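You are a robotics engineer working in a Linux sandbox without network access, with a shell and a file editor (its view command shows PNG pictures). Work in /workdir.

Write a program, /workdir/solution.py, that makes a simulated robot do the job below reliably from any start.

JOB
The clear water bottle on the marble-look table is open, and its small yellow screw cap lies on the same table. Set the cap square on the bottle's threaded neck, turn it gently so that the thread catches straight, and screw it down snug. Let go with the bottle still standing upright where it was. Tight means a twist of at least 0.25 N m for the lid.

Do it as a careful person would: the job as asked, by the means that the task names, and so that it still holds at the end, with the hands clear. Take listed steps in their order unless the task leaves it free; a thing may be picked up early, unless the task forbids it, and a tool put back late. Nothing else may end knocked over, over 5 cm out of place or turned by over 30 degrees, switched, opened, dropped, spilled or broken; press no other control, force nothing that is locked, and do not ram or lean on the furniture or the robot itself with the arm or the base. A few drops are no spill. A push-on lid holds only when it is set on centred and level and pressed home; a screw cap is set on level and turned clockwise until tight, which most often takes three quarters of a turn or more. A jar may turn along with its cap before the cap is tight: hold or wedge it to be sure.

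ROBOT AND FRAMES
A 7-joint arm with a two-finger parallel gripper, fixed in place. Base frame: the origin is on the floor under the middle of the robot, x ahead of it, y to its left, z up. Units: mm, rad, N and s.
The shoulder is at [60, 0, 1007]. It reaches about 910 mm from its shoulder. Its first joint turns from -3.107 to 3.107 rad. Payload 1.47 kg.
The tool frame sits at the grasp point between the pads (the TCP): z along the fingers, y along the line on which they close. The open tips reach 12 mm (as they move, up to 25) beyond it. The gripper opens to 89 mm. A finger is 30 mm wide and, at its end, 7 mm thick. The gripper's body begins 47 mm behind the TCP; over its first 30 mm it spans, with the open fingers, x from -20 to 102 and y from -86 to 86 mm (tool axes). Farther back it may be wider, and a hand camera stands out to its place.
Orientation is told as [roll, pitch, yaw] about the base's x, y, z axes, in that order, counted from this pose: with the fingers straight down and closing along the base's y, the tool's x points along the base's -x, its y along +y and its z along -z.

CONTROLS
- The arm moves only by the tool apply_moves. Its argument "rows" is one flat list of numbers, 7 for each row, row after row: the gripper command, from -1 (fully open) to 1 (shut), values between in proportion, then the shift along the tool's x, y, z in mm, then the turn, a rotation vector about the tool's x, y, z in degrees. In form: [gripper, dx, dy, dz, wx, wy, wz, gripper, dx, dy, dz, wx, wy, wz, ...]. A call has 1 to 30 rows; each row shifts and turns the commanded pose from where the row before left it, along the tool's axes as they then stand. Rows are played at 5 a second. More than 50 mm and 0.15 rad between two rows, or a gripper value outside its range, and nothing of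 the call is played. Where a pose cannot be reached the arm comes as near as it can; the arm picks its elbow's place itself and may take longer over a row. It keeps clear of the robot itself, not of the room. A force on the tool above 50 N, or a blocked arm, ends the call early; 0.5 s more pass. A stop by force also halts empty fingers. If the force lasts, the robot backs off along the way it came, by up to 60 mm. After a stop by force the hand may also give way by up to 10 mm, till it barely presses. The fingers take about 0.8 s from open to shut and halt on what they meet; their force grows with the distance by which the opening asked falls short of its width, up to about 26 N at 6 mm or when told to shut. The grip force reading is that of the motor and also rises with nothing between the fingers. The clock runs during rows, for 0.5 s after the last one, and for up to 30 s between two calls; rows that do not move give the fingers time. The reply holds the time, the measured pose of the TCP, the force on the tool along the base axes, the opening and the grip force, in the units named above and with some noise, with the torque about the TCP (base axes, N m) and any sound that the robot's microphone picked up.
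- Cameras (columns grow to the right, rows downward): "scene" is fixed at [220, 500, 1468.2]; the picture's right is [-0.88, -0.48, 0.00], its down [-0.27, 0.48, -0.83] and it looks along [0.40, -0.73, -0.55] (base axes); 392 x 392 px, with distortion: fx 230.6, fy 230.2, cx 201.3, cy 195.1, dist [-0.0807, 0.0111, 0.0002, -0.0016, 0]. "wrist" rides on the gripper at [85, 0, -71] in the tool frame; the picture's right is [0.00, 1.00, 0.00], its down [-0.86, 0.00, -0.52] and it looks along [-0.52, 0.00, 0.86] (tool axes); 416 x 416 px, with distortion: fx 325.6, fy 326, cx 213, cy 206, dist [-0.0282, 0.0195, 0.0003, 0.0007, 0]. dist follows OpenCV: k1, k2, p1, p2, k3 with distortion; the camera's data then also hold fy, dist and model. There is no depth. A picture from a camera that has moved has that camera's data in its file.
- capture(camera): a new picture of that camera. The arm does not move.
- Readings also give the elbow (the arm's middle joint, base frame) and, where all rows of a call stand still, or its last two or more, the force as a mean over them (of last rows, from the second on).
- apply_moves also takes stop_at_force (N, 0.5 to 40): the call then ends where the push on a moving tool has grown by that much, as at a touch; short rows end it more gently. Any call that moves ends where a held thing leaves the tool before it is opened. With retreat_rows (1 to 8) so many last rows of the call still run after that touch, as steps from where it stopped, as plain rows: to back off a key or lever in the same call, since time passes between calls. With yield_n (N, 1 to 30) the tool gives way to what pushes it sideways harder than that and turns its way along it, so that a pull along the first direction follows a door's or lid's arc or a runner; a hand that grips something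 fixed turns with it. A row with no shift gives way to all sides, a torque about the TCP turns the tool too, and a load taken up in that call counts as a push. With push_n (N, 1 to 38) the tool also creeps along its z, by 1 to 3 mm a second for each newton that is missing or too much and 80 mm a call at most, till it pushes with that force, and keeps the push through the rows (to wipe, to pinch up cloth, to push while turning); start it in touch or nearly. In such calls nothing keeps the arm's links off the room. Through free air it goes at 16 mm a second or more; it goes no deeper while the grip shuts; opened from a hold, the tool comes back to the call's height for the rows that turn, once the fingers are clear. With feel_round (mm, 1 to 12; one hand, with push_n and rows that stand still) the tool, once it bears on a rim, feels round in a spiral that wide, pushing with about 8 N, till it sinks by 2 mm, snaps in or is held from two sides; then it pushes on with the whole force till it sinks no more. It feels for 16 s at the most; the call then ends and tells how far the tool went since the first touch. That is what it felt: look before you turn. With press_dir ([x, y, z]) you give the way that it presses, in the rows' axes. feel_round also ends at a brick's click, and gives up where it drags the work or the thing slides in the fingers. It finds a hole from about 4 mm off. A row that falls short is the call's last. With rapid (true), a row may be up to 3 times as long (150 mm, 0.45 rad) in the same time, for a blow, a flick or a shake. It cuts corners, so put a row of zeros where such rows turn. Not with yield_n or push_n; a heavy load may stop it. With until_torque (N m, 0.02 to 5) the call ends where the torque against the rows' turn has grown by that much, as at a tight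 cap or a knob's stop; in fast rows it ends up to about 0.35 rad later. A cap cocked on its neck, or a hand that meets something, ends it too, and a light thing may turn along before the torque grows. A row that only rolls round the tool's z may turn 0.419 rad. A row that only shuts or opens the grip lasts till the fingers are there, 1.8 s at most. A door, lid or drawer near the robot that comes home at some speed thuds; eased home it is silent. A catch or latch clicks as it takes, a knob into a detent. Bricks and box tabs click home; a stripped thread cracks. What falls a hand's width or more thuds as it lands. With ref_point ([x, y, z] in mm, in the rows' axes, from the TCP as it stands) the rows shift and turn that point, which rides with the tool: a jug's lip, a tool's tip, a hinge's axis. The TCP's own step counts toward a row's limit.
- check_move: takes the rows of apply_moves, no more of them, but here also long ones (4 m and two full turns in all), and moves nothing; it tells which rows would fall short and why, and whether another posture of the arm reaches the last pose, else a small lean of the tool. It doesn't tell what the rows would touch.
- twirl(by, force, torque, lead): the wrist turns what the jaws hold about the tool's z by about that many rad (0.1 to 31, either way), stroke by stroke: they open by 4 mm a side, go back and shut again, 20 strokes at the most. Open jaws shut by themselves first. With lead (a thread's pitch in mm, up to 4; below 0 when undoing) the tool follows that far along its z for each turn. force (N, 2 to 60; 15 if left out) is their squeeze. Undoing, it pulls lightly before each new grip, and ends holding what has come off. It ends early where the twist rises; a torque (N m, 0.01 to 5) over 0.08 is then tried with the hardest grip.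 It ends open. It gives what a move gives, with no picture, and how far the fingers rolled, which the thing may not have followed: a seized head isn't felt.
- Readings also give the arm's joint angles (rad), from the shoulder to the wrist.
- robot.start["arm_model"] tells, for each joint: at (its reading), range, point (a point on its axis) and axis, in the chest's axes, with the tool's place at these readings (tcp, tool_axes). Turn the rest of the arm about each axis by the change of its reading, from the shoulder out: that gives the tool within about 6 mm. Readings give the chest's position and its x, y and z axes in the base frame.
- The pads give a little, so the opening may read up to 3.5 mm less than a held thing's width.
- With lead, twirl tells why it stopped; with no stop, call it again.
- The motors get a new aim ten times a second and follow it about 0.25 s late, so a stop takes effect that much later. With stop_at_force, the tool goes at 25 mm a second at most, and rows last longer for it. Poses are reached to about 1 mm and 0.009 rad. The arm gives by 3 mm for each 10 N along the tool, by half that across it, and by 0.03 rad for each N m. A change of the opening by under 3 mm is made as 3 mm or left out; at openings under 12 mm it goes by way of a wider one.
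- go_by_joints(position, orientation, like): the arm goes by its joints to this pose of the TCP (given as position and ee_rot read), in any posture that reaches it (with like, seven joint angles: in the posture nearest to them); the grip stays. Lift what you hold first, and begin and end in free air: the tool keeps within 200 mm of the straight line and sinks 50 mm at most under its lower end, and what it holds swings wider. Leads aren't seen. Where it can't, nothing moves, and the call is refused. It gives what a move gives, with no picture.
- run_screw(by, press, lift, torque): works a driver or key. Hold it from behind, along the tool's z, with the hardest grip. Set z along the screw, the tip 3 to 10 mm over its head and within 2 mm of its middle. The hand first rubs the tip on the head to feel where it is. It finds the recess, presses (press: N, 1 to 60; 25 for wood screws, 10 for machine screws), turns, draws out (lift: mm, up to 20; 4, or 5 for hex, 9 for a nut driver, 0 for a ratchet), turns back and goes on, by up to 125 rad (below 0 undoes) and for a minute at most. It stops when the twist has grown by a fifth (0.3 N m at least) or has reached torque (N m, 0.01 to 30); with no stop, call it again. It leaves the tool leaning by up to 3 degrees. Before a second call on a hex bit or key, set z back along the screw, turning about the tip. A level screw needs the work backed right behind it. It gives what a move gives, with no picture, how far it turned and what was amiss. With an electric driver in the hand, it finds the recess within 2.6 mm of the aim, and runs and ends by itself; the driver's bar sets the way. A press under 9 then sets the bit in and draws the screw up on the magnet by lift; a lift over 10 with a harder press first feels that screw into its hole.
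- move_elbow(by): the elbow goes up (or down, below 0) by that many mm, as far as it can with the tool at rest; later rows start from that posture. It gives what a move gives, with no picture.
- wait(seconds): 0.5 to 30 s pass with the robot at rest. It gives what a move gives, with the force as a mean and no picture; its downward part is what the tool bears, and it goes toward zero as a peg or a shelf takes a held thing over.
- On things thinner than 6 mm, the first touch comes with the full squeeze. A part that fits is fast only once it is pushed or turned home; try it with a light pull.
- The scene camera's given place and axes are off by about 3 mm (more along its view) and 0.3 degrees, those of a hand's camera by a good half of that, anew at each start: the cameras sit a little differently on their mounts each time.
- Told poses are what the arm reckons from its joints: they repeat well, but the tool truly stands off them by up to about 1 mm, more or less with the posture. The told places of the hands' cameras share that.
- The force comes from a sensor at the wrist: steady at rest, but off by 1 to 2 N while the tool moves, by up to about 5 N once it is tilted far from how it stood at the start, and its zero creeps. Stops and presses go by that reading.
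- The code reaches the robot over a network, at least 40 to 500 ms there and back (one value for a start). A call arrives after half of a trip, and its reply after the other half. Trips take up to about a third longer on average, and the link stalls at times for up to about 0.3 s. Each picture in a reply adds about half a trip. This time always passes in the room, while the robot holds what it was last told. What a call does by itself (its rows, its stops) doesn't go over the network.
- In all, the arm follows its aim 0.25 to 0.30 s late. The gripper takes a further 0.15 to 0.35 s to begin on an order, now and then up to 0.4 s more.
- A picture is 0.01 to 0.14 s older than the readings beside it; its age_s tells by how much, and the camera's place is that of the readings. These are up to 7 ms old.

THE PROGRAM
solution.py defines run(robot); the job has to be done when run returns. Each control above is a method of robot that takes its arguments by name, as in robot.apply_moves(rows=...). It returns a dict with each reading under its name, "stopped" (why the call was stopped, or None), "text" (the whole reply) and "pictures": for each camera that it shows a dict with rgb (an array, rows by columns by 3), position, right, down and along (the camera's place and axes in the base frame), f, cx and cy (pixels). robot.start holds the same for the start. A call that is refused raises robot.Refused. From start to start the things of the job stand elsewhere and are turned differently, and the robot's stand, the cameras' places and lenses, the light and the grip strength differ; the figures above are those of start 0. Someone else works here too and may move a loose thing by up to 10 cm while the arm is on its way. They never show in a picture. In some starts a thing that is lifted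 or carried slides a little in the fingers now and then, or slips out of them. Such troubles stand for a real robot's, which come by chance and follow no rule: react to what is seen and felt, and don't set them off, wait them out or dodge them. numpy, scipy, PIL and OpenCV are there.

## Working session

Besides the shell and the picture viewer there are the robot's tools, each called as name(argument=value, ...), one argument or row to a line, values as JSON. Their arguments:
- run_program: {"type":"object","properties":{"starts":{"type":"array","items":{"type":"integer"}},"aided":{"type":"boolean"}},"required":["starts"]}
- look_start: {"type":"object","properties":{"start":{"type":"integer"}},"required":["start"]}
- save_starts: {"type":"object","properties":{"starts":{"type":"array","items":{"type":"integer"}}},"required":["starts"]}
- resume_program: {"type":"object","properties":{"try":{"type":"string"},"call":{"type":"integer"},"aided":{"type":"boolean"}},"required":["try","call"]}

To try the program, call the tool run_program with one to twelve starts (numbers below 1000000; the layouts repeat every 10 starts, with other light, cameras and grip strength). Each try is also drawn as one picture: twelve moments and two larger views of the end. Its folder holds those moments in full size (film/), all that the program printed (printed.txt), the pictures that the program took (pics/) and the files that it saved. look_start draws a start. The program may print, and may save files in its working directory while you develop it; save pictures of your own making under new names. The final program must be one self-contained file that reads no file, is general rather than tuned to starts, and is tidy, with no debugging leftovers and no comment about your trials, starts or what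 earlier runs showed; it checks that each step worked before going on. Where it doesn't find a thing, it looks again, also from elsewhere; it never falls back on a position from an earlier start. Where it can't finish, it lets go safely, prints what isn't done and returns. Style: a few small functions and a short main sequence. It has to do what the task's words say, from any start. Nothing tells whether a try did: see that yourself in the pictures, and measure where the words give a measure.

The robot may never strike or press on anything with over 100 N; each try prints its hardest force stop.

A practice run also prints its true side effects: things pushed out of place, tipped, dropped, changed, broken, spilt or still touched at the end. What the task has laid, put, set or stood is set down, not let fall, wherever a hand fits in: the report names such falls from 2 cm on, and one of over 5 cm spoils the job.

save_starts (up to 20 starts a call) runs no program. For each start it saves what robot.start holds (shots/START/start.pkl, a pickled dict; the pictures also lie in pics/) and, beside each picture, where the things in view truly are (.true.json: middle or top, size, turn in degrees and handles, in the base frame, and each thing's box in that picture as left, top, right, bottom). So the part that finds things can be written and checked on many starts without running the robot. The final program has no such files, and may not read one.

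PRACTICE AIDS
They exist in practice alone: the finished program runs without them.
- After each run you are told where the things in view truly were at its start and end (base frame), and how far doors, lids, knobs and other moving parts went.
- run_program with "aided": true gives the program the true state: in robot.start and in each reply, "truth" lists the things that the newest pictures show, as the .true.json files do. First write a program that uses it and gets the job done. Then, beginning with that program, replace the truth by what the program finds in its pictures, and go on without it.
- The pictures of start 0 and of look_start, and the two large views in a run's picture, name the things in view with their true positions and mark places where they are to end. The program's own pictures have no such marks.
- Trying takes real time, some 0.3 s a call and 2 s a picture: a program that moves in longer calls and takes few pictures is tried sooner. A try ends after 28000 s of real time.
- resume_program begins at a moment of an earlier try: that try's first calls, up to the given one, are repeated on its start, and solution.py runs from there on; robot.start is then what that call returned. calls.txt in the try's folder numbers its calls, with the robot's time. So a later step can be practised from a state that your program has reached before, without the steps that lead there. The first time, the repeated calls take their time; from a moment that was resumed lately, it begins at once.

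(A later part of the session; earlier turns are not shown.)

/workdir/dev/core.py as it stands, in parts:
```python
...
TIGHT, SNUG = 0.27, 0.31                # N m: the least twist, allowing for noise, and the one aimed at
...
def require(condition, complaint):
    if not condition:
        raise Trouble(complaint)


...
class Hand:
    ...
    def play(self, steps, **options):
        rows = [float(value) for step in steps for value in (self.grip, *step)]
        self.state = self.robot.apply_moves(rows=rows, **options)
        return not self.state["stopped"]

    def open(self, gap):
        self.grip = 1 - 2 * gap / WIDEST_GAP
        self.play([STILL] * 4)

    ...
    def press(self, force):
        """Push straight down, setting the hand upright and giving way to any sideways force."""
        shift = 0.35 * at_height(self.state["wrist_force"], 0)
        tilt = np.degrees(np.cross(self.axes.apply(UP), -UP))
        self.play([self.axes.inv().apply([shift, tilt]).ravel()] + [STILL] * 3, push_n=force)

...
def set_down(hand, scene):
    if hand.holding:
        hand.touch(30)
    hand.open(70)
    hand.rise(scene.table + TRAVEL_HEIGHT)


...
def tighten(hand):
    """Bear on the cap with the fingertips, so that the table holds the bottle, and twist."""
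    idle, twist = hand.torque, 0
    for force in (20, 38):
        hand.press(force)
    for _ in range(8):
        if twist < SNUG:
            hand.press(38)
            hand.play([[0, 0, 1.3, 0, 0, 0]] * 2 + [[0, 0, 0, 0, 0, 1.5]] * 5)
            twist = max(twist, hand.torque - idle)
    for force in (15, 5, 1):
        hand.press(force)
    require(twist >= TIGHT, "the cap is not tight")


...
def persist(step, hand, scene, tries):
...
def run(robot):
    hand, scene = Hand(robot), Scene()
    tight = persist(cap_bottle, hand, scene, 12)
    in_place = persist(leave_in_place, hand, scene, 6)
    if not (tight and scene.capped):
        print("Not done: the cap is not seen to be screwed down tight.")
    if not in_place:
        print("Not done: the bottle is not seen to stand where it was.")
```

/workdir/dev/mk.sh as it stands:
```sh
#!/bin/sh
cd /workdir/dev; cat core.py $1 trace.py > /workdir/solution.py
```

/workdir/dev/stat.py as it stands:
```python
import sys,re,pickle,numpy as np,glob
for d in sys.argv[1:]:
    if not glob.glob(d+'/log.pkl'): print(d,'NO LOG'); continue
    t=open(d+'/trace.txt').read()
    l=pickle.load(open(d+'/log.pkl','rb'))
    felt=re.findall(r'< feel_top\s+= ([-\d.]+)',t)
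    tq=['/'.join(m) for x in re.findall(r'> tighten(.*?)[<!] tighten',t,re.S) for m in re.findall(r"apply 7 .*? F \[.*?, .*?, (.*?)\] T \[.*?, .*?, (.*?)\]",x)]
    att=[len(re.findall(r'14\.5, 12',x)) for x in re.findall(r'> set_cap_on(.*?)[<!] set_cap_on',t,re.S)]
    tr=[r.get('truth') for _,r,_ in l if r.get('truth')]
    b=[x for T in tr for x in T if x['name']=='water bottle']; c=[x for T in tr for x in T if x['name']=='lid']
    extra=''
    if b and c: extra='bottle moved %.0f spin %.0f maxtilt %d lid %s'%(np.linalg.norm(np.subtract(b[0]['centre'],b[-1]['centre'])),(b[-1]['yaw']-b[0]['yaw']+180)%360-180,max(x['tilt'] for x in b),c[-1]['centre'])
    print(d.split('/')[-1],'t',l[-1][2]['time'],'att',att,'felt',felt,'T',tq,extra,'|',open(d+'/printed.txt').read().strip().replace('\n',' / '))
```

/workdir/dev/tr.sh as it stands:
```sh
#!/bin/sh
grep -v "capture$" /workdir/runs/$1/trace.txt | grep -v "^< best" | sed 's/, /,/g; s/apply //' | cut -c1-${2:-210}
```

```bash
cd /workdir; dev/tr.sh 043_start84 230 | grep -v "find_ring\|find_cap (.,10\|go_by" | sed 's/ j7 [^ ]*//; s/ T \[[^]]*\]//' | awk '/truth/{sub(/\(.water.[^)]*\),?/,"")} {print}' | grep -v "truth \[\]" | sed -n 1,330p | cut -c1-165
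```

```text
> cap_bottle (.,.)
  1 5  t 1.6 [401.7,237.5,1300.0] [0.01,-0.019,0.0] F [0.0,0.0,-0.1] w 88.8 0.1 
  2 4  t 3.1 [401.8,237.5,1299.7] [0.01,-0.019,0.0] F [0.0,0.1,-0.3] w 88.8 0.0 
< find_table ((.)) = None
< find_table ((.,.)) = None
< find_table ((.,.,.)) = 883.25
< find_cap (.,883.25) = None
< find_cap (.,883.25) = [636.34,284.37,883.25]
< find_cap (.,883.25) = [637.05,284.84,883.25]
  9 19  t 16.3 [635.8,284.9,1165.6] [0.003,0.25,-2.683] F [-0.2,0.2,-0.1] w 88.8 0.1 
        truth [('lid',[636.0,283.0,886.0],-45.0,0)]
< find_table ((.,.,.,.)) = 883.194
> take_cap (.,.)
  11 2  t 17.8 [637.0,284.0,1165.8] [-0.004,0.244,-2.685] F [0.1,0.2,-0.1] w 88.8 0.0 
< find_cap (.,883.194) = [636.48,284.02,883.19]
< cap_facing (.,[636.48,284.02,883.19]) = [0.0,0.0,1.0]
> grasp_cap (.,.,[0.0,0.0,1.0],-0.6)
  13 7  t 20.1 [635.9,283.8,1167.0] [-0.14,0.213,2.992] F [-0.1,0.2,-0.3] w 88.8 0.1 
  14 4  t 22.4 [635.8,284.0,1167.0] [-0.141,0.204,2.991] F [-0.1,0.1,-0.2] w 54.9 0.0 
  15 10 {'stop_at_force': 6} t 29.8 [637.3,284.5,1003.2] [-0.005,0.009,3.0] F [0.1,0.1,0.0] w 54.9 0.1 
< find_cap (.,883.194) = [636.28,284.02,883.19]
  17 5 {'stop_at_force': 6} t 33.4 [636.6,284.0,942.8] [-0.002,0.003,3.0] F [0.0,0.1,0.0] w 54.9 0.0 
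< find_cap (.,883.194) = [637.28,283.58,883.19]
  19 6 {'stop_at_force': 5} t 35.5 [636.6,283.4,919.2] [0.004,-0.003,3.002] F [0.0,0.0,-0.1] w 54.9 0.1 
  20 29 {'stop_at_force': 3} t 39.9 [637.2,283.6,902.1] [0.002,-0.003,3.002] F [-0.2,-0.4,0.5] w 54.9 0.0 stopped in row 18: the force on the tool changed by as much
  21 3  t 41.2 [636.9,283.5,906.1] [-0.005,-0.002,3.002] F [0.0,0.1,-0.1] w 54.9 0.0 
  22 4  t 43.4 [636.9,283.5,906.0] [-0.005,-0.002,3.002] F [0.1,0.1,-0.1] w 38.1 0.0 
  23 4  t 45.3 [636.9,283.5,906.0] [-0.005,-0.002,3.002] F [0.2,0.1,0.1] w 31.5 28.3 
        truth [('lid',[637.0,284.0,887.0],-45.0,0)]
< grasp_cap  = None
< take_cap  = None
> measure_neck (.,.)
  24 23  t 50.6 [636.5,283.5,1163.7] [-0.131,0.194,2.986] F [0.2,0.1,-0.2] w 31.5 27.7 
        truth [('lid',[640.0,286.0,1145.0],-46.0,13)]
  25 10  t 52.0 [577.2,315.0,1162.3] [-0.075,0.133,-3.136] F [0.4,-0.2,-0.1] w 0.0 22.2 heard: thud stopped in row 4: the held thing left the tool; the commanded pos
        truth [('lid',[668.0,350.0,887.0],-147.0,180)]
! measure_neck Trouble('the hand was stopped on its way')
! cap_bottle Trouble('the hand was stopped on its way')
> cap_bottle (.,.)
  26 7  t 54.0 [577.3,315.0,1300.1] [-0.269,0.419,3.091] F [0.0,0.1,-0.2] w 0.0 22.4 
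  27 4  t 56.5 [577.3,315.1,1299.9] [-0.269,0.417,3.091] F [0.0,0.1,-0.2] w 88.8 0.1 
< find_cap (.,880.1) = None
< find_cap (.,880.1) = [671.17,353.4,880.1]
< find_cap (.,880.1) = [671.61,353.9,880.1]
> take_cap (.,.)
  34 22  t 68.5 [671.5,354.0,1162.4] [0.004,0.442,-2.62] F [0.2,0.0,-0.5] w 88.5 0.0 
< find_cap (.,880.1) = [667.6,350.93,880.1]
< cap_facing (.,[667.6,350.93,880.1]) = [-0.0,-0.0,-1.0]
> grasp_cap (.,.,[-0.0,-0.0,-1.0],-2.7)
  36 26  t 74.7 [667.4,350.6,1163.2] [-0.19,-0.388,1.007] F [0.0,0.1,-0.2] w 88.8 0.0 
  37 4  t 76.8 [667.5,350.5,1163.1] [-0.19,-0.388,1.007] F [0.0,0.1,-0.2] w 54.9 0.2 
  38 10 {'stop_at_force': 6} t 84.2 [666.6,350.3,1000.1] [-0.061,-0.122,0.972] F [0.1,0.1,-0.2] w 54.9 0.1 
< find_cap (.,880.1) = [671.96,352.02,880.1]
  40 5 {'stop_at_force': 6} t 87.7 [672.3,352.5,939.7] [-0.037,-0.078,0.969] F [0.1,0.0,-0.2] w 54.9 0.0 
< find_cap (.,880.1) = [671.86,352.48,880.1]
  42 6 {'stop_at_force': 5} t 89.8 [671.9,351.8,917.7] [-0.025,-0.044,0.967] F [0.2,0.0,0.0] w 54.9 0.1 
  43 29 {'stop_at_force': 3} t 93.5 [671.0,352.1,903.2] [-0.012,-0.049,0.967] F [-0.4,-0.1,0.7] w 54.9 0.1 stopped in row 15: the force on the tool changed by as muc
  44 3  t 94.8 [671.6,352.2,907.7] [-0.025,-0.044,0.968] F [0.1,0.1,0.0] w 54.9 0.0 
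  45 4  t 96.7 [671.5,352.2,907.7] [-0.025,-0.044,0.968] F [0.1,0.2,-0.1] w 37.5 0.0 
  46 4  t 98.7 [671.6,352.2,907.7] [-0.025,-0.044,0.968] F [0.0,0.0,0.1] w 31.2 27.7 
        truth [('lid',[670.0,349.0,887.0],-148.0,180)]
< grasp_cap  = None
> carry (.,.,[5.74,-121.56,0.0])
  47 8  t 101.0 [671.6,352.1,919.4] [-0.021,-0.051,0.967] F [0.2,-0.1,-0.1] w 31.2 27.5 
        truth [('lid',[670.0,349.0,898.0],-148.0,179)]
  48 17 {'stop_at_force': 2.5} t 106.7 [676.1,230.5,920.3] [-0.028,-0.051,0.805] F [0.1,-0.1,-0.2] w 31.2 28.0 
        truth [('lid',[674.0,227.0,899.0],-157.0,180)]
> set_down (.,.)
  49 27 {'stop_at_force': 3} t 110.1 [676.5,230.6,907.8] [-0.028,-0.048,0.804] F [-0.1,-0.1,0.4] w 31.2 27.5 stopped in row 14: the force on the tool changed by as m
        truth [('lid',[674.0,228.0,887.0],-157.0,180)]
  50 4  t 112.4 [676.5,230.6,907.8] [-0.028,-0.048,0.804] F [0.0,-0.1,0.0] w 69.9 0.1 
  51 23  t 117.7 [677.2,228.9,1163.1] [-0.122,-0.258,0.815] F [0.1,0.0,0.0] w 69.9 0.0 
< set_down  = None
< carry  = None
  52 26  t 123.5 [677.7,231.2,1163.1] [-0.004,0.3,-2.782] F [-0.1,0.2,-0.2] w 69.9 0.1 
< find_cap (.,879.959) = [672.94,228.34,879.96]
< cap_facing (.,[672.94,228.34,879.96]) = [-0.0,-0.0,-1.0]
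> grasp_cap (.,.,[-0.0,-0.0,-1.0],2.95,0.58)
  54 30  t 130.5 [672.4,228.4,1163.9] [0.178,-0.543,0.015] F [0.1,0.3,0.1] w 69.9 0.2 
  55 2  t 131.5 [672.0,227.9,1164.3] [0.122,-0.566,0.127] F [0.0,0.1,0.0] w 69.9 0.0 
  56 4  t 133.4 [672.1,227.9,1163.8] [0.124,-0.566,0.126] F [0.1,0.3,-0.4] w 55.2 0.1 
  57 10 {'stop_at_force': 6} t 140.8 [672.8,228.4,999.7] [0.122,-0.566,0.126] F [0.2,0.2,-0.1] w 55.2 0.0 
< find_cap (.,879.959) = [679.03,226.31,879.96]
  59 5 {'stop_at_force': 6} t 144.4 [679.4,226.3,939.9] [0.131,-0.571,0.122] F [0.0,0.3,-0.1] w 55.2 0.0 
< find_cap (.,879.959) = [680.35,226.52,879.96]
  61 5 {'stop_at_force': 5} t 146.3 [673.7,223.8,923.3] [0.124,-0.57,0.12] F [0.2,0.4,0.0] w 55.2 0.0 
  62 29 {'stop_at_force': 3} t 149.8 [673.9,224.8,909.8] [0.122,-0.57,0.12] F [0.0,0.3,0.4] w 55.2 0.2 stopped in row 14: the force on the tool changed by as much as
  63 3  t 151.0 [674.2,224.8,913.1] [0.124,-0.57,0.12] F [0.0,0.3,-0.3] w 55.2 0.1 
  64 4  t 153.1 [674.3,224.4,913.0] [0.126,-0.565,0.124] F [-0.1,0.4,-0.2] w 38.1 0.0 
  65 4  t 155.0 [674.3,224.4,913.1] [0.126,-0.565,0.124] F [0.0,0.2,-0.1] w 32.1 27.7 
        truth [('lid',[674.0,227.0,887.0],-157.0,180)]
< grasp_cap  = None
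> carry (.,.,[-7.41,1.81,0.0])
  66 8  t 157.2 [674.5,224.3,924.9] [0.127,-0.565,0.124] F [-0.1,0.3,-0.2] w 32.1 27.9 
        truth [('lid',[674.0,227.0,898.0],-157.0,180)]
  67 2 {'stop_at_force': 2.5} t 158.4 [666.5,226.2,925.0] [0.126,-0.565,0.124] F [0.1,0.3,-0.1] w 32.1 27.9 
        truth [('lid',[666.0,229.0,898.0],-157.0,180)]
  68 30 {'stop_at_force': 8} t 165.1 [666.7,226.2,925.3] [0.035,0.065,-2.421] F [0.0,0.2,-0.2] w 32.1 27.6 
        truth [('lid',[679.0,236.0,903.0],57.0,144)]
  69 5 {'stop_at_force': 8} t 166.8 [666.8,226.9,924.5] [0.012,0.002,-2.779] F [0.3,0.2,-0.5] w 32.1 27.5 
        truth [('lid',[680.0,232.0,902.0],35.0,147)]
  70 11 {'stop_at_force': 8} t 169.7 [666.5,226.5,925.1] [-0.009,1.08,-2.797] F [0.0,0.6,-0.4] w 32.1 27.7 
        truth [('lid',[691.0,236.0,927.0],137.0,85)]
> set_down (.,.)
  71 27 {'stop_at_force': 3} t 174.5 [665.9,226.7,905.1] [-0.009,1.08,-2.789] F [0.0,0.7,-0.1] w 32.1 27.8 stopped in row 21: the force on the tool changed by as muc
        truth [('lid',[691.0,236.0,907.0],137.0,86)]
  72 4  t 176.6 [665.9,226.7,905.1] [-0.009,1.08,-2.789] F [0.0,0.7,-0.6] w 69.9 0.0 
        truth [('lid',[707.0,245.0,886.0],47.0,180)]
  73 23  t 181.9 [666.9,225.0,1161.8] [-0.009,1.079,-2.798] F [0.0,0.6,-0.3] w 69.9 0.0 
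< set_down  = None
< carry  = None
  74 9  t 184.3 [672.8,228.5,1162.3] [0.002,0.279,-2.782] F [0.2,0.3,-0.2] w 69.9 0.1 
< find_cap (.,879.78) = [706.9,246.5,879.78]
< cap_facing (.,[706.9,246.5,879.78]) = [-0.0,-0.0,-1.0]
> grasp_cap (.,.,[-0.0,-0.0,-1.0],-0.5)
  76 8  t 186.9 [707.5,246.8,1164.0] [-0.196,0.346,2.967] F [0.0,0.2,0.0] w 69.9 0.0 
  77 4  t 189.2 [707.5,246.8,1163.6] [-0.194,0.346,2.968] F [-0.1,0.2,-0.2] w 54.9 0.1 
  78 10 {'stop_at_force': 6} t 196.6 [705.9,247.3,999.4] [-0.054,0.094,3.007] F [0.2,-0.1,-0.1] w 54.9 0.1 
< find_cap (.,879.78) = [704.65,246.43,879.78]
  80 4 {'stop_at_force': 6} t 200.1 [705.0,246.5,940.0] [-0.011,0.016,3.007] F [0.1,0.0,-0.2] w 54.9 0.0 
< find_cap (.,879.78) = [703.46,246.78,879.78]
  82 6 {'stop_at_force': 5} t 202.2 [703.8,246.7,915.6] [-0.002,0.012,3.007] F [0.1,0.0,0.0] w 54.9 0.1 
  83 29 {'stop_at_force': 3} t 205.8 [703.3,247.1,902.2] [-0.003,0.001,3.007] F [0.0,-0.1,0.5] w 54.9 0.2 stopped in row 14: the force on the tool changed by as much
  84 3  t 207.1 [703.1,246.8,906.3] [-0.003,0.003,3.007] F [0.2,0.1,-0.2] w 54.9 0.2 
  85 4  t 208.9 [703.1,246.8,906.2] [-0.003,0.003,3.007] F [0.3,0.2,-0.1] w 38.1 0.0 
  86 4  t 211.0 [703.1,246.8,906.4] [-0.003,0.003,3.007] F [0.2,0.0,0.2] w 30.9 27.6 
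        truth [('lid',[708.0,246.0,887.0],46.0,180)]
< grasp_cap  = None
> carry (.,.,[-26.56,-20.28,0.0])
  87 8  t 213.3 [703.3,247.0,918.4] [-0.003,0.003,3.007] F [0.1,0.0,-0.3] w 30.9 28.3 
        truth [('lid',[708.0,247.0,898.0],46.0,180)]
  88 6 {'stop_at_force': 2.5} t 215.5 [676.5,226.5,918.3] [-0.006,0.005,2.99] F [0.2,-0.1,-0.2] w 30.9 28.0 
        truth [('lid',[681.0,226.0,898.0],45.0,180)]
> set_down (.,.)
  89 27 {'stop_at_force': 3} t 218.8 [676.8,226.3,906.5] [-0.006,0.004,2.99] F [0.0,0.0,0.6] w 30.9 28.0 stopped in row 13: the force on the tool changed by as much 
        truth [('lid',[681.0,226.0,887.0],45.0,180)]
  90 4  t 220.9 [676.7,226.3,906.5] [-0.003,0.012,2.99] F [0.2,0.1,0.0] w 69.9 0.1 
  91 23  t 226.1 [676.9,226.2,1162.5] [-0.138,0.242,2.973] F [0.4,0.2,-0.3] w 69.9 0.1 
< set_down  = None
< carry  = None
  92 6  t 228.0 [677.3,227.0,1162.5] [-0.004,0.29,-2.787] F [0.3,0.1,-0.4] w 69.9 0.0 
< find_cap (.,879.906) = [680.6,226.77,879.91]
< cap_facing (.,[680.6,226.77,879.91]) = [-0.0,-0.0,-1.0]
> grasp_cap (.,.,[-0.0,-0.0,-1.0],2.95,0.58)
  94 30  t 234.9 [680.6,226.3,1164.8] [0.173,-0.541,0.012] F [0.0,0.5,-0.2] w 69.9 0.1 
  95 2  t 236.0 [680.3,226.1,1165.0] [0.119,-0.569,0.124] F [0.2,0.5,-0.3] w 69.9 0.1 
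  96 4  t 238.1 [680.3,226.1,1164.9] [0.119,-0.569,0.124] F [0.1,0.4,-0.4] w 55.2 0.0 
  97 10 {'stop_at_force': 6} t 245.5 [680.8,227.2,999.1] [0.119,-0.567,0.126] F [0.1,0.4,-0.3] w 55.2 0.1 
< find_cap (.,879.906) = [686.26,224.87,879.91]
  99 4 {'stop_at_force': 6} t 249.0 [686.8,224.9,940.7] [0.12,-0.567,0.126] F [0.1,0.5,-0.3] w 55.2 0.1 
< find_cap (.,879.906) = [687.15,225.05,879.91]
  101 5 {'stop_at_force': 5} t 250.9 [679.8,222.1,923.4] [0.119,-0.567,0.126] F [0.3,0.4,-0.2] w 55.2 0.0 
  102 29 {'stop_at_force': 3} t 254.6 [680.5,222.8,909.7] [0.119,-0.567,0.126] F [-0.1,0.2,0.5] w 55.2 0.1 stopped in row 15: the force on the tool changed by as muc
  103 3  t 255.9 [680.4,222.6,913.1] [0.121,-0.567,0.126] F [0.2,0.4,-0.1] w 55.2 0.0 
  104 4  t 257.7 [680.4,222.6,913.0] [0.12,-0.567,0.117] F [0.3,0.5,-0.1] w 38.1 0.0 
  105 4  t 259.6 [680.4,222.6,913.0] [0.12,-0.567,0.117] F [0.3,0.4,0.0] w 32.1 27.9 
< grasp_cap  = None
> carry (.,.,[-16.55,1.72,0.0])
  106 8  t 261.9 [680.2,223.4,924.9] [0.124,-0.571,0.122] F [0.2,0.5,-0.4] w 32.1 27.9 
        truth [('lid',[681.0,226.0,898.0],45.0,180)]
  107 4 {'stop_at_force': 2.5} t 263.4 [664.1,223.6,924.7] [0.124,-0.569,0.129] F [0.4,0.4,-0.1] w 32.1 28.1 
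        truth [('lid',[665.0,227.0,898.0],46.0,180)]
  108 30 {'stop_at_force': 8} t 270.1 [663.9,223.4,925.4] [0.023,0.065,-2.433] F [0.2,0.1,-0.3] w 31.5 28.0 
        truth [('lid',[676.0,233.0,902.0],-99.0,144)]
  109 5 {'stop_at_force': 8} t 271.9 [663.6,223.8,925.4] [0.0,-0.002,-2.787] F [0.4,0.2,-0.1] w 31.5 27.9 
        truth [('lid',[677.0,229.0,901.0],-121.0,147)]
  110 11 {'stop_at_force': 8} t 274.7 [663.8,223.4,925.9] [-0.004,1.08,-2.791] F [0.4,0.6,-0.4] w 31.5 27.8 
        truth [('lid',[690.0,233.0,927.0],-61.0,85)]
> set_down (.,.)
  111 27 {'stop_at_force': 3} t 279.7 [663.8,223.5,905.0] [-0.003,1.079,-2.791] F [0.3,0.7,0.2] w 31.5 28.1 stopped in row 21: the force on the tool changed by as mu
        truth [('lid',[690.0,233.0,906.0],-62.0,85)]
  112 4  t 281.9 [663.8,223.5,905.0] [-0.003,1.079,-2.791] F [0.3,0.6,-0.3] w 69.6 0.0 
  113 23  t 287.3 [664.2,224.0,1162.0] [-0.003,1.079,-2.791] F [0.2,0.5,-0.4] w 69.6 0.0 
< set_down  = None
< carry  = None
  114 9  t 289.8 [670.4,226.7,1162.7] [0.002,0.276,-2.785] F [0.5,0.1,-0.2] w 69.6 0.0 
< find_cap (.,879.68) = [706.96,246.14,879.68]
< cap_facing (.,[706.96,246.14,879.68]) = [-0.0,-0.0,-1.0]
> grasp_cap (.,.,[-0.0,-0.0,-1.0],-0.5)
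  116 8  t 292.3 [707.2,245.2,1161.9] [-0.196,0.342,2.971] F [0.1,0.1,-0.1] w 69.6 0.1 
  117 4  t 294.2 [707.2,245.5,1161.9] [-0.196,0.342,2.971] F [0.3,0.2,-0.3] w 54.3 0.0 
  118 10 {'stop_at_force': 6} t 301.5 [706.8,246.8,999.5] [-0.05,0.096,3.004] F [0.3,0.0,-0.1] w 54.3 0.0 
< find_cap (.,879.68) = [704.73,246.02,879.68]
  120 4 {'stop_at_force': 6} t 305.1 [704.2,245.5,940.2] [-0.011,0.016,3.007] F [0.4,0.2,0.0] w 54.3 0.1 
< find_cap (.,879.68) = [703.67,246.25,879.68]
  122 6 {'stop_at_force': 5} t 307.2 [704.5,246.6,915.4] [-0.005,0.007,3.007] F [0.6,0.1,-0.1] w 54.3 0.1 
  123 29 {'stop_at_force': 3} t 310.4 [704.6,246.5,902.3] [-0.005,0.005,3.009] F [0.5,0.1,0.5] w 54.3 0.2 stopped in row 13: the force on the tool changed by as much
  124 3  t 311.7 [704.0,246.3,906.7] [-0.002,0.012,3.007] F [0.2,0.0,-0.3] w 54.3 0.1 
  125 4  t 313.6 [704.0,246.3,906.6] [-0.002,0.012,3.007] F [0.3,0.0,-0.4] w 37.5 0.0 
  126 4  t 315.5 [704.0,246.3,906.6] [-0.002,0.012,3.007] F [0.3,0.1,-0.1] w 31.2 28.3 
        truth [('lid',[708.0,246.0,887.0],-104.0,180)]
< grasp_cap  = None
> carry (.,.,[-26.71,-20.11,0.0])
  127 8  t 317.8 [703.9,247.0,918.6] [-0.005,0.004,3.008] F [0.3,0.0,-0.4] w 31.2 28.0 
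        truth [('lid',[707.0,247.0,898.0],-104.0,179)]
  128 6 {'stop_at_force': 2.5} t 320.0 [677.0,225.7,918.6] [-0.003,0.014,2.99] F [0.5,-0.1,-0.3] w 31.2 27.9 
        truth [('lid',[681.0,225.0,898.0],-105.0,180)]
> set_down (.,.)
  129 27 {'stop_at_force': 3} t 323.2 [677.6,225.5,907.1] [-0.012,0.014,2.99] F [0.1,0.1,0.5] w 31.2 28.4 stopped in row 13: the force on the tool changed by as much
        truth [('lid',[681.0,225.0,887.0],-105.0,179)]
  130 4  t 325.3 [677.6,225.5,907.0] [-0.012,0.014,2.99] F [0.2,0.2,-0.2] w 70.5 0.0 
        truth [('lid',[681.0,225.0,886.0],-105.0,180)]
  131 23  t 330.6 [677.5,226.0,1163.2] [-0.14,0.253,2.97] F [0.1,0.1,-0.4] w 70.5 0.1 
< set_down  = None
< carry  = None
  132 6  t 332.5 [677.8,226.7,1162.7] [0.002,0.283,-2.787] F [0.2,0.2,-0.3] w 70.5 0.1 
< find_cap (.,880.006) = [680.26,226.33,880.01]
< cap_facing (.,[680.26,226.33,880.01]) = [-0.0,-0.0,-1.0]
> grasp_cap (.,.,[-0.0,-0.0,-1.0],2.95,0.58)
  134 30  t 339.5 [680.1,225.4,1163.4] [0.188,-0.543,0.007] F [0.3,0.3,-0.4] w 70.5 0.2 
  135 2  t 340.6 [679.9,225.9,1163.7] [0.126,-0.567,0.12] F [0.2,0.3,-0.4] w 70.5 0.1 
  136 4  t 342.4 [680.2,225.9,1163.6] [0.126,-0.567,0.124] F [0.3,0.2,-0.5] w 55.2 0.1 
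  137 10 {'stop_at_force': 6} t 349.9 [680.0,225.9,999.8] [0.126,-0.567,0.124] F [0.2,0.5,-0.2] w 55.2 0.0 
< find_cap (.,880.006) = [685.83,224.06,880.01]
  139 5 {'stop_at_force': 6} t 353.4 [686.1,224.5,940.1] [0.126,-0.567,0.117] F [0.2,0.2,-0.3] w 55.2 0.0 
< find_cap (.,880.006) = [686.81,224.29,880.01]
  141 5 {'stop_at_force': 5} t 355.3 [680.1,221.9,924.0] [0.12,-0.574,0.119] F [0.1,0.4,-0.4] w 55.2 0.1 
  142 29 {'stop_at_force': 3} t 358.8 [680.5,222.0,909.8] [0.119,-0.574,0.119] F [0.0,0.3,-0.2] w 55.2 0.1 stopped in row 14: the force on the tool changed by as muc
  143 3  t 360.1 [680.3,222.0,913.1] [0.126,-0.566,0.117] F [0.1,0.4,-0.5] w 55.2 0.0 
  144 4  t 362.0 [680.3,222.0,913.1] [0.126,-0.566,0.117] F [0.1,0.2,-0.5] w 38.4 0.0 
  145 4  t 363.9 [680.3,222.0,913.1] [0.126,-0.566,0.117] F [0.1,0.1,-0.4] w 32.1 28.1 
        truth [('lid',[681.0,225.0,887.0],-105.0,180)]
< grasp_cap  = None
> carry (.,.,[-16.56,2.04,0.0])
  146 8  t 366.2 [680.2,222.2,924.6] [0.124,-0.565,0.117] F [0.3,0.3,-0.5] w 32.1 28.2 
        truth [('lid',[681.0,225.0,898.0],-105.0,180)]
  147 4 {'stop_at_force': 2.5} t 367.7 [663.7,223.6,925.1] [0.125,-0.568,0.124] F [0.2,0.2,-0.5] w 32.1 28.2 
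        truth [('lid',[665.0,227.0,899.0],-105.0,180)]
  148 30 {'stop_at_force': 8} t 374.4 [663.7,223.9,925.4] [0.025,0.066,-2.422] F [0.2,0.1,-0.5] w 32.1 28.4 
        truth [('lid',[675.0,233.0,903.0],113.0,143)]
  149 5 {'stop_at_force': 8} t 376.0 [664.3,224.0,925.0] [-0.002,0.003,-2.784] F [0.3,0.1,-0.4] w 32.1 27.8 
        truth [('lid',[677.0,229.0,902.0],91.0,147)]
  150 11 {'stop_at_force': 8} t 378.9 [664.2,224.4,925.7] [0.016,1.078,-2.77] F [0.3,0.7,-0.5] w 32.1 28.1 
        truth [('lid',[689.0,234.0,926.0],119.0,86)]
> set_down (.,.)
  151 27 {'stop_at_force': 3} t 383.8 [663.6,223.7,905.3] [0.016,1.079,-2.771] F [-0.2,0.4,0.2] w 32.1 28.5 stopped in row 21: the force on the tool changed by as mu
        truth [('lid',[689.0,233.0,906.0],119.0,86)]
  152 4  t 386.1 [663.6,223.7,905.3] [0.016,1.079,-2.771] F [0.1,0.6,-0.5] w 69.9 0.1 
        truth [('lid',[685.0,231.0,896.0],113.0,90)]
  153 23  t 391.3 [664.0,222.5,1161.9] [0.016,1.079,-2.77] F [-0.1,0.7,-0.5] w 69.9 0.1 
< set_down  = None
< carry  = None
! take_cap Trouble('the cap does not come to lie the right way up')
! cap_bottle Trouble('the cap does not come to lie the right way up')
> cap_bottle (.,.)
  154 7  t 393.4 [663.9,221.8,1300.4] [0.007,1.078,-2.777] F [0.0,0.6,-0.9] w 69.9 0.2 
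  155 4  t 395.3 [664.8,221.4,1299.9] [0.002,1.08,-2.782] F [0.1,0.7,-0.5] w 88.8 0.0 
< find_cap (.,879.78) = None
< find_cap (.,879.78) = [692.64,231.35,879.78]
< find_cap (.,879.78) = [691.23,235.11,879.78]
> take_cap (.,.)
  162 20  t 406.8 [692.2,232.9,1162.8] [0.003,0.34,-2.789] F [-0.1,0.4,-0.8] w 88.8 0.0 
        truth [('lid',[685.0,231.0,896.0],113.0,90)]
< find_cap (.,879.78) = [682.17,230.7,879.78]
< cap_facing (.,[682.17,230.7,879.78]) = [0.92,0.38,-0.0]
> grasp_cap (.,.,[0.92,0.38,-0.0],0.0)
  164 2  t 408.2 [682.0,229.8,1162.7] [-0.002,0.307,-2.791] F [-0.1,0.1,-0.6] w 88.8 0.0 
  165 4  t 410.2 [682.1,229.4,1163.8] [-0.002,0.307,-2.791] F [0.1,0.3,-0.2] w 54.9 0.1 
  166 10 {'stop_at_force': 6} t 417.7 [681.6,230.7,998.9] [0.0,0.0,-2.791] F [0.2,-0.1,-0.5] w 54.9 0.0 
< find_cap (.,889.08) = [682.41,230.8,889.08]
  168 4 {'stop_at_force': 6} t 421.2 [682.6,230.5,939.8] [0.0,0.002,-2.791] F [0.3,0.0,-0.2] w 54.9 0.0 
< find_cap (.,889.08) = [681.42,230.06,889.08]
  170 6 {'stop_at_force': 5} t 423.3 [681.7,229.6,916.4] [0.0,0.002,-2.791] F [0.2,0.2,-0.2] w 54.9 0.1 
  171 29 {'stop_at_force': 3} t 426.9 [681.3,230.0,902.0] [0.0,0.0,-2.791] F [0.2,-0.1,0.2] w 54.9 0.2 stopped in row 15: the force on the tool changed by as much as
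  172 3  t 428.2 [681.1,230.3,906.9] [0.0,0.002,-2.791] F [0.4,-0.1,-0.4] w 54.9 0.1 
  173 4  t 430.1 [681.1,230.3,906.7] [0.005,-0.006,-2.791] F [0.2,0.1,-0.1] w 38.1 0.0 
  174 4  t 432.1 [681.1,230.4,906.7] [0.005,-0.006,-2.791] F [0.2,0.1,-0.3] w 31.2 27.5 
        truth [('lid',[685.0,232.0,896.0],111.0,90)]
< grasp_cap  = None
> carry (.,.,[-9.25,-9.35,-9.3])
  175 8  t 434.4 [681.3,230.1,918.2] [0.0,0.002,-2.791] F [0.3,-0.1,-0.4] w 31.2 27.9 
        truth [('lid',[685.0,232.0,907.0],112.0,89)]
  176 3 {'stop_at_force': 2.5} t 435.8 [672.3,220.6,918.9] [0.0,0.002,-2.791] F [0.2,-0.1,-0.3] w 31.2 27.6 
        truth [('lid',[676.0,222.0,908.0],112.0,89)]
  177 2 {'stop_at_force': 8} t 436.8 [672.4,220.7,918.9] [0.0,0.002,-2.799] F [0.3,0.0,-0.5] w 31.2 27.8 
        truth [('lid',[676.0,222.0,908.0],111.0,89)]
  178 11 {'stop_at_force': 8} t 439.7 [671.8,221.3,919.1] [-0.005,1.075,-2.798] F [0.1,0.6,-0.5] w 31.2 28.0 
        truth [('lid',[683.0,225.0,918.0],131.0,28)]
> set_down (.,.)
  179 27 {'stop_at_force': 3} t 443.6 [671.5,220.7,904.9] [0.0,1.08,-2.794] F [0.2,0.6,0.3] w 31.2 27.4 stopped in row 16: the force on the tool changed by as much a
        truth [('lid',[682.0,225.0,904.0],131.0,32)]
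  180 4  t 445.8 [671.5,220.7,904.9] [0.0,1.08,-2.794] F [0.3,0.7,-0.5] w 70.5 0.1 
        truth [('lid',[675.0,220.0,886.0],158.0,0)]
  181 23  t 451.1 [672.3,220.2,1162.1] [-0.002,1.08,-2.794] F [0.1,0.6,-0.5] w 70.5 0.0 
< set_down  = None
< carry  = None
  182 9  t 453.6 [672.3,221.1,1162.6] [0.002,0.262,-2.801] F [0.4,0.0,-0.5] w 70.5 0.1 
< find_cap (.,880.0) = [674.45,221.5,880.0]
< cap_facing (.,[674.45,221.5,880.0]) = [0.0,0.0,1.0]
> grasp_cap (.,.,[0.0,0.0,1.0],0.0)
  184 2  t 455.0 [674.3,222.0,1163.6] [0.002,0.276,-2.793] F [0.3,0.1,-0.2] w 70.5 0.1 
  185 4  t 457.1 [674.4,222.0,1163.4] [0.002,0.276,-2.793] F [0.3,0.1,-0.3] w 55.2 0.1 
  186 10 {'stop_at_force': 6} t 464.4 [673.9,221.9,1000.2] [-0.002,0.001,-2.796] F [0.2,0.0,-0.3] w 55.2 0.1 
< find_cap (.,880.0) = [673.41,220.63,880.0]
  188 5 {'stop_at_force': 6} t 468.0 [673.5,220.9,939.8] [-0.002,0.003,-2.796] F [0.4,-0.1,-0.4] w 55.2 0.0 
< find_cap (.,880.0) = [673.19,220.65,880.0]
  190 6 {'stop_at_force': 5} t 470.1 [672.8,220.6,916.2] [-0.002,-0.005,-2.796] F [0.4,0.0,-0.3] w 55.2 0.1 
  191 29 {'stop_at_force': 3} t 473.6 [673.4,220.6,901.8] [0.0,-0.003,-2.796] F [0.4,0.1,0.4] w 55.2 0.1 stopped in row 14: the force on the tool changed by as much 
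  192 3  t 474.9 [673.0,220.3,906.3] [0.005,0.002,-2.796] F [0.3,-0.2,-0.3] w 55.2 0.1 
  193 4  t 476.8 [673.0,220.3,906.3] [0.005,0.002,-2.796] F [0.2,-0.2,-0.2] w 38.4 0.0 
  194 4  t 478.8 [673.0,220.3,906.3] [0.005,0.002,-2.796] F [0.3,0.0,-0.2] w 31.5 28.1 
        truth [('lid',[675.0,221.0,887.0],158.0,0)]
< grasp_cap  = None
< take_cap  = None
> measure_neck (.,.)
  195 23  t 482.5 [673.6,219.5,1086.1] [-0.002,0.19,-2.796] F [0.2,0.0,-0.5] w 0.0 20.7 heard: thud stopped in row 16: the held thing left the tool; the commanded po
  196 8  t 484.8 [673.0,219.4,1163.1] [0.0,0.269,-2.794] F [0.3,0.0,-0.5] w 0.0 20.9 
! measure_neck Trouble('the cap slipped out')
! cap_bottle Trouble('the cap slipped out')
> cap_bottle (.,.)
  197 7  t 486.9 [673.6,219.6,1299.5] [0.004,0.611,-2.794] F [0.2,0.1,-0.4] w 0.0 20.2 
  198 4  t 489.4 [673.8,219.4,1299.3] [0.004,0.611,-2.794] F [0.2,0.2,-0.3] w 88.5 0.1 
< find_cap (.,879.8) = None
< find_cap (.,879.8) = [646.24,216.28,879.8]
< find_cap (.,879.8) = [646.96,216.96,879.8]
> take_cap (.,.)
  205 19  t 502.7 [647.3,214.0,1163.5] [0.003,0.188,-2.789] F [0.2,0.1,-0.3] w 88.5 0.2 
< find_cap (.,879.8) = [642.75,214.83,879.8]
< cap_facing (.,[642.75,214.83,879.8]) = [-0.0,-0.0,-1.0]
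> grasp_cap (.,.,[-0.0,-0.0,-1.0],2.95,0.58)
  207 30  t 509.7 [644.0,214.9,1161.6] [0.225,-0.504,-0.093] F [-0.1,0.0,-0.6] w 88.5 0.0 
  208 3  t 510.9 [643.9,215.2,1162.4] [0.126,-0.569,0.117] F [0.1,0.1,-0.5] w 88.5 0.1 
  209 4  t 513.0 [643.9,215.2,1162.3] [0.126,-0.569,0.125] F [0.0,0.2,-0.4] w 54.3 0.1 
  210 10 {'stop_at_force': 6} t 520.3 [642.4,214.7,1000.0] [0.122,-0.565,0.121] F [0.1,0.2,-0.2] w 54.3 0.0 
< find_cap (.,879.8) = [648.79,213.0,879.8]
  212 5 {'stop_at_force': 6} t 523.9 [648.5,212.6,939.7] [0.122,-0.565,0.122] F [0.2,0.0,-0.3] w 54.3 0.0 
< find_cap (.,879.8) = [650.52,213.0,879.8]
  214 5 {'stop_at_force': 5} t 525.8 [643.1,209.9,924.1] [0.122,-0.565,0.121] F [0.1,0.3,-0.3] w 54.3 0.1 
  215 29 {'stop_at_force': 3} t 529.3 [644.0,210.7,909.8] [0.12,-0.565,0.122] F [0.1,0.2,0.1] w 54.3 0.1 stopped in row 14: the force on the tool changed by as much 
  216 3  t 530.7 [643.9,210.7,913.1] [0.122,-0.565,0.121] F [0.3,0.2,-0.5] w 54.3 0.0 
```

```bash
cd /workdir; cat > dev/x5.py <<'EOF'

_flags = {}
_take_cap, _take_stock = take_cap, take_stock
def take_cap(hand, scene):
    _take_cap(hand, scene)
    if 'b' not in _flags:
        _flags['b'] = 1
        scene.bottle = scene.bottle + [-60, 45, 0]
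def take_stock(hand, scene, cap_needed):
    _take_stock(hand, scene, cap_needed)
    if 'c' not in _flags:
        _flags['c'] = 1
        scene.cap = scene.cap + [20, -90, 0]
EOF
dev/mk.sh x5.py
```

```text
(no output)
```

run_program(
  starts=[86,87,89,93],
  aided=true,
)

```text
start 86: the program ran to its end; ended at 245 s after 129 calls; force stops 0; side effects: none; picture: runs/044_start86/film.png
truly, at the start (base frame, mm): water bottle middle [339.0, 410.0, 986.0], turned 165.0 degrees
truly, at the end (base frame, mm): water bottle middle [341.0, 410.0, 986.0], turned 158.0 degrees; lid middle [341.0, 410.0, 1090.0], turned -66.0 degrees
Trouble: a thing is no longer where it was
Trouble: a thing is no longer where it was

start 87: the program ran to its end; ended at 668 s after 267 calls; force stops 0; side effects: none; picture: runs/044_start87/film.png
truly, at the start (base frame, mm): water bottle middle [559.0, 482.0, 986.0], turned -80.0 degrees
truly, at the end (base frame, mm): water bottle middle [561.0, 483.0, 986.0], turned -83.0 degrees
Trouble: a thing is no longer where it was
Trouble: a thing is no longer where it was
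Trouble: the hand was stopped on its way

start 89: the program ran to its end; ended at 314 s after 139 calls; force stops 0; side effects: none; picture: runs/044_start89/film.png
truly, at the start (base frame, mm): water bottle middle [336.0, 221.0, 986.0], turned 118.0 degrees
truly, at the end (base frame, mm): water bottle middle [338.0, 223.0, 986.0], turned 101.0 degrees; lid middle [338.0, 223.0, 1090.0], turned -116.0 degrees
Trouble: a thing is no longer where it was
Trouble: a thing is no longer where it was

start 93: the program ran to its end; ended at 249 s after 135 calls; force stops 0; side effects: none; picture: runs/044_start93/film.png
truly, at the start (base frame, mm): water bottle middle [542.0, 268.0, 986.0], turned 168.0 degrees
truly, at the end (base frame, mm): water bottle middle [543.0, 266.0, 986.0], turned 162.0 degrees; lid middle [543.0, 266.0, 1090.0], turned -109.0 degrees
Trouble: a thing is no longer where it was
Trouble: a thing is no longer where it was
```

```bash
cd /workdir; python dev/stat.py runs/044_*; dev/tr.sh 044_start87 230 | grep "^[>!]\|truth\|cap_facing\|thud" | sed 's/ j7 [^ ]*//; s/ T \[[^]]*\]//' | cut -c1-170 | awk '/truth/{l=$0; next} {if(l!="")print l; l=""; print}' | head -120
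```

```text
044_start86 t 244.6 att [1] felt ['7.3', '9.9'] T ['41.7/0.23', '42.4/0.32'] bottle moved 2 spin -7 maxtilt 1 lid [341.0, 410.0, 1090.0] | Trouble: a thing is no longer where it was / Trouble: a thing is no longer where it was
044_start87 t 667.0 att [1] felt ['7.2', '10.0'] T ['40.2/0.22', '41.8/0.32'] bottle moved 2 spin -3 maxtilt 1 lid [561.0, 483.0, 1090.0] | Trouble: a thing is no longer where it was / Trouble: a thing is no longer where it was / Trouble: the hand was stopped on its way
044_start89 t 312.8 att [2] felt ['7.3', '10.0'] T ['41.3/0.2', '41.0/0.3', '42.6/0.34'] bottle moved 3 spin -17 maxtilt 1 lid [338.0, 223.0, 1090.0] | Trouble: a thing is no longer where it was / Trouble: a thing is no longer where it was
044_start93 t 249.1 att [2] felt ['7.2', '9.9'] T ['40.7/0.23', '40.9/0.32'] bottle moved 2 spin -6 maxtilt 0 lid [543.0, 266.0, 1090.0] | Trouble: a thing is no longer where it was / Trouble: a thing is no longer where it was
> cap_bottle (.,.)
        truth [('water',[559.0,482.0,986.0],-80.0,0),('lid',[601.0,177.0,886.0],-45.0,0)]
> move_bottle (.,.,[454.97,352.35,1080.19])
        truth [('water',[559.0,482.0,987.0],-80.0,0),('lid',[601.0,177.0,886.0],-45.0,0)]
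> carry (.,.,[-102.43,-129.54,0.0])
        truth [('water',[457.0,353.0,997.0],-82.0,0),('lid',[601.0,177.0,886.0],-45.0,0)]
> set_down (.,.)
        truth [('water',[458.0,352.0,986.0],-83.0,0),('lid',[601.0,177.0,886.0],-45.0,0)]
> take_cap (.,.)
! take_cap Trouble('a thing is no longer where it was')
! cap_bottle Trouble('a thing is no longer where it was')
> cap_bottle (.,.)
        truth [('water',[458.0,352.0,986.0],-83.0,0),('lid',[601.0,177.0,886.0],-45.0,0)]
> take_cap (.,.)
< cap_facing (.,[598.78,179.04,880.52]) = [0.0,0.0,1.0]
> grasp_cap (.,.,[0.0,0.0,1.0],-0.5)
        truth [('water',[458.0,352.0,986.0],-83.0,0),('lid',[601.0,178.0,887.0],-45.0,0)]
> measure_neck (.,.)
        truth [('water',[458.0,352.0,986.0],-83.0,0),('lid',[378.0,449.0,1144.0],-5.0,0)]
! measure_neck Trouble('a thing is no longer where it was')
! cap_bottle Trouble('a thing is no longer where it was')
> cap_bottle (.,.)
        truth [('water',[458.0,352.0,986.0],-83.0,0),('lid',[425.0,154.0,1389.0],-24.0,50)]
> put_cap_down (.,.)
  67 17  t 150.0 [584.7,166.9,1181.0] [-0.014,0.059,-3.119] F [-0.2,0.3,0.8] w 0.0 22.7 heard: thud stopped in row 15: the held thing left the tool; the commanded pose is
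        truth [('water',[458.0,352.0,986.0],-83.0,0),('lid',[672.0,192.0,886.0],-133.0,180)]
! put_cap_down Trouble('the hand was stopped on its way')
! cap_bottle Trouble('the hand was stopped on its way')
> cap_bottle (.,.)
        truth [('water',[458.0,352.0,986.0],-83.0,0)]
> take_cap (.,.)
< cap_facing (.,[668.55,193.31,880.3]) = [-0.0,-0.0,-1.0]
> grasp_cap (.,.,[-0.0,-0.0,-1.0],-2.0)
        truth [('water',[458.0,352.0,986.0],-83.0,0),('lid',[673.0,192.0,887.0],-133.0,180)]
> carry (.,.,[-54.04,-51.99,0.0])
        truth [('water',[458.0,352.0,986.0],-83.0,0),('lid',[619.0,139.0,897.0],-135.0,180)]
> set_down (.,.)
        truth [('water',[458.0,352.0,986.0],-83.0,0),('lid',[618.0,139.0,887.0],-136.0,180)]
< cap_facing (.,[615.42,141.06,879.9]) = [-0.0,-0.0,-1.0]
> grasp_cap (.,.,[-0.0,-0.0,-1.0],2.95,0.58)
        truth [('water',[458.0,352.0,986.0],-83.0,0),('lid',[619.0,139.0,887.0],-136.0,180)]
> carry (.,.,[-7.02,2.41,0.0])
        truth [('water',[458.0,352.0,986.0],-83.0,0),('lid',[635.0,146.0,925.0],114.0,85)]
> set_down (.,.)
        truth [('water',[458.0,352.0,986.0],-83.0,0),('lid',[635.0,145.0,904.0],114.0,85)]
< cap_facing (.,[649.22,160.41,879.68]) = [-0.0,-0.0,-1.0]
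> grasp_cap (.,.,[-0.0,-0.0,-1.0],-1.3)
        truth [('water',[458.0,352.0,986.0],-83.0,0),('lid',[652.0,159.0,887.0],99.0,180)]
> carry (.,.,[-30.75,-22.18,0.0])
        truth [('water',[458.0,352.0,986.0],-83.0,0),('lid',[622.0,136.0,898.0],98.0,180)]
> set_down (.,.)
        truth [('water',[458.0,352.0,986.0],-83.0,0),('lid',[622.0,136.0,887.0],98.0,179)]
< cap_facing (.,[619.21,137.89,880.2]) = [-0.0,-0.0,-1.0]
> grasp_cap (.,.,[-0.0,-0.0,-1.0],2.95,0.58)
        truth [('water',[458.0,352.0,986.0],-83.0,0),('lid',[622.0,137.0,887.0],97.0,180)]
> carry (.,.,[-6.46,2.44,0.0])
        truth [('water',[458.0,352.0,986.0],-83.0,0),('lid',[639.0,143.0,925.0],-71.0,85)]
> set_down (.,.)
        truth [('water',[458.0,352.0,986.0],-83.0,0),('lid',[639.0,128.0,896.0],-73.0,90)]
< cap_facing (.,[633.65,127.91,879.48]) = [0.96,0.29,-0.0]
> grasp_cap (.,.,[0.96,0.29,-0.0],0.1)
        truth [('water',[458.0,352.0,986.0],-83.0,0),('lid',[639.0,129.0,896.0],-72.0,90)]
> carry (.,.,[-0.58,-0.0,-9.3])
        truth [('water',[458.0,352.0,986.0],-83.0,0),('lid',[643.0,129.0,914.0],-42.0,36)]
> set_down (.,.)
        truth [('water',[458.0,352.0,986.0],-83.0,0),('lid',[632.0,127.0,886.0],-53.0,0)]
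< cap_facing (.,[629.45,129.5,879.9]) = [0.0,0.0,1.0]
> grasp_cap (.,.,[0.0,0.0,1.0],0.0)
        truth [('water',[458.0,352.0,986.0],-83.0,0),('lid',[631.0,129.0,887.0],-53.0,0)]
> measure_neck (.,.)
        truth [('water',[458.0,352.0,986.0],-83.0,0),('lid',[456.0,353.0,1151.0],118.0,1)]
> set_cap_on (.,.,[1.1,-1.3,0.0])
        truth [('water',[458.0,352.0,987.0],-83.0,0),('lid',[458.0,352.0,1093.0],119.0,0)]
> run_down (.,.)
> feel_top (.,.,2.7)
        truth [('water',[459.0,352.0,986.0],-83.0,0),('lid',[459.0,352.0,1093.0],119.0,0)]
> regrip (.,.,7.2)
        truth [('water',[458.0,353.0,987.0],-83.0,0),('lid',[458.0,353.0,1090.0],-127.0,0)]
> feel_top (.,.,0.4)
        truth [('water',[457.0,353.0,986.0],-83.0,0),('lid',[457.0,353.0,1090.0],-127.0,0)]
> tighten (.)
        truth [('water',[457.0,353.0,987.0],-85.0,0),('lid',[458.0,353.0,1090.0],-141.0,0)]
> leave_in_place (.,.)
        truth [('water',[457.0,353.0,986.0],-85.0,0),('lid',[457.0,353.0,1090.0],-141.0,0)]
> move_bottle (.,.,[556.97,482.35,1079.1])
        truth [('water',[457.0,353.0,987.0],-85.0,0),('lid',[457.0,353.0,1090.0],-141.0,0)]
> carry (.,.,[102.64,128.4,0.0])
        truth [('water',[561.0,482.0,999.0],-83.0,0),('lid',[560.0,482.0,1102.0],-138.0,0)]
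> set_down (.,.)
```

```bash
cd /workdir; python - <<'EOF'
s=open('dev/core.py').read()
old="""    require(twist >= TIGHT, "the cap is not tight")
"""
new=old+"""    print(f"The cap is tightened to {twist:.2f} N m.")
"""
assert old in s; s=s.replace(old,new)
old="""    in_place = persist(leave_in_place, hand, scene, 6)
"""
new=old+"""    if hand.holding:
        persist(put_cap_down, hand, scene, 1)
"""
assert old in s; s=s.replace(old,new)
old="""            hand.press(38)
            hand.play([[0, 0, 1.3, 0, 0, 0]] * 2 + [[0, 0, 0, 0, 0, 1.5]] * 5)
"""
new="""            hand.press(38)
            hand.play([deeper] * 2 + [clockwise] * 5)
"""
assert old in s; s=s.replace(old,new)
old="""    idle, twist = hand.torque, 0
"""
new="""    deeper, clockwise = [0, 0, 1.3, 0, 0, 0], [0, 0, 0, 0, 0, 1.5]
"""+old
assert old in s; s=s.replace(old,new)
open('dev/core.py','w').write(s)
import re
for i,l in enumerate(s.split('\n'),1):
    if len(l)>120: print('long',i,len(l))
import ast,collections
t=ast.parse(s)
names=collections.Counter(re.findall(r'[A-Za-z_]\w*',s))
defs=[n.name for n in ast.walk(t) if isinstance(n,(ast.FunctionDef,ast.ClassDef))]+[n.id for n in ast.walk(t) if isinstance(n,ast.Name) and isinstance(n.ctx,ast.Store)]
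print('once:',sorted({d for d in defs if names[d]<2}))
EOF
python -m pyflakes dev/core.py 2>&1 | head; grep -n "\.turn(" dev/core.py; sed -n '/^def tighten/,$p' dev/core.py
```

```text
once: []
python3.13: No module named pyflakes
592:        if hand.turn(0.8, 6, 6, until_torque=0.07):
593:            hand.turn(3.7, 24, 14, until_torque=0.07)
def tighten(hand):
    """Bear on the cap with the fingertips, so that the table holds the bottle, and twist."""
    deeper, clockwise = [0, 0, 1.3, 0, 0, 0], [0, 0, 0, 0, 0, 1.5]
    idle, twist = hand.torque, 0
    for force in (20, 38):
        hand.press(force)
    for _ in range(8):
        if twist < SNUG:
            hand.press(38)
            hand.play([deeper] * 2 + [clockwise] * 5)
            twist = max(twist, hand.torque - idle)
    for force in (15, 5, 1):
        hand.press(force)
    require(twist >= TIGHT, "the cap is not tight")
    print(f"The cap is tightened to {twist:.2f} N m.")


# The job

def take_stock(hand, scene, cap_needed):
    """See where the things are, and empty the hand."""
    scene.survey(hand, cap_needed and not hand.holding)
    if hand.holding:
        put_cap_down(hand, scene)


def cap_bottle(hand, scene):
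    take_stock(hand, scene, cap_needed=True)
    crowded = not scene.capped and apart(scene.cap, scene.bottle) < ELBOW_ROOM
    if crowded or apart(scene.bottle, SHOULDER) > BOTTLE_REACH:
        move_bottle(hand, scene, scene.bottle_spot())
    if not scene.capped:
        take_cap(hand, scene)
    camera_error = measure_neck(hand, scene)
    if not scene.capped:
        set_cap_on(hand, scene, camera_error)
    run_down(hand, scene)
    tighten(hand)


def leave_in_place(hand, scene):
    """Put the bottle back if it was moved, and see that it stands there."""
    take_stock(hand, scene, cap_needed=False)
    if scene.home is not None and apart(scene.bottle, scene.home) > 15:
        move_bottle(hand, scene, scene.home)
        scene.survey(hand, cap_needed=False)
        require(apart(scene.bottle, scene.home) < 15, "the bottle is not back in its place")


def persist(step, hand, scene, tries):
    for _ in range(tries):
        try:
            step(hand, scene)
            return True
        except (Trouble, hand.robot.Refused) as trouble:
            print("Trouble:", trouble)
    return False


def run(robot):
    hand, scene = Hand(robot), Scene()
    tight = persist(cap_bottle, hand, scene, 12)
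    in_place = persist(leave_in_place, hand, scene, 6)
    if hand.holding:
        persist(put_cap_down, hand, scene, 1)
    if not (tight and scene.capped):
        print("Not done: the cap is not seen to be screwed down tight.")
    if not in_place:
        print("Not done: the bottle is not seen to stand where it was.")
```

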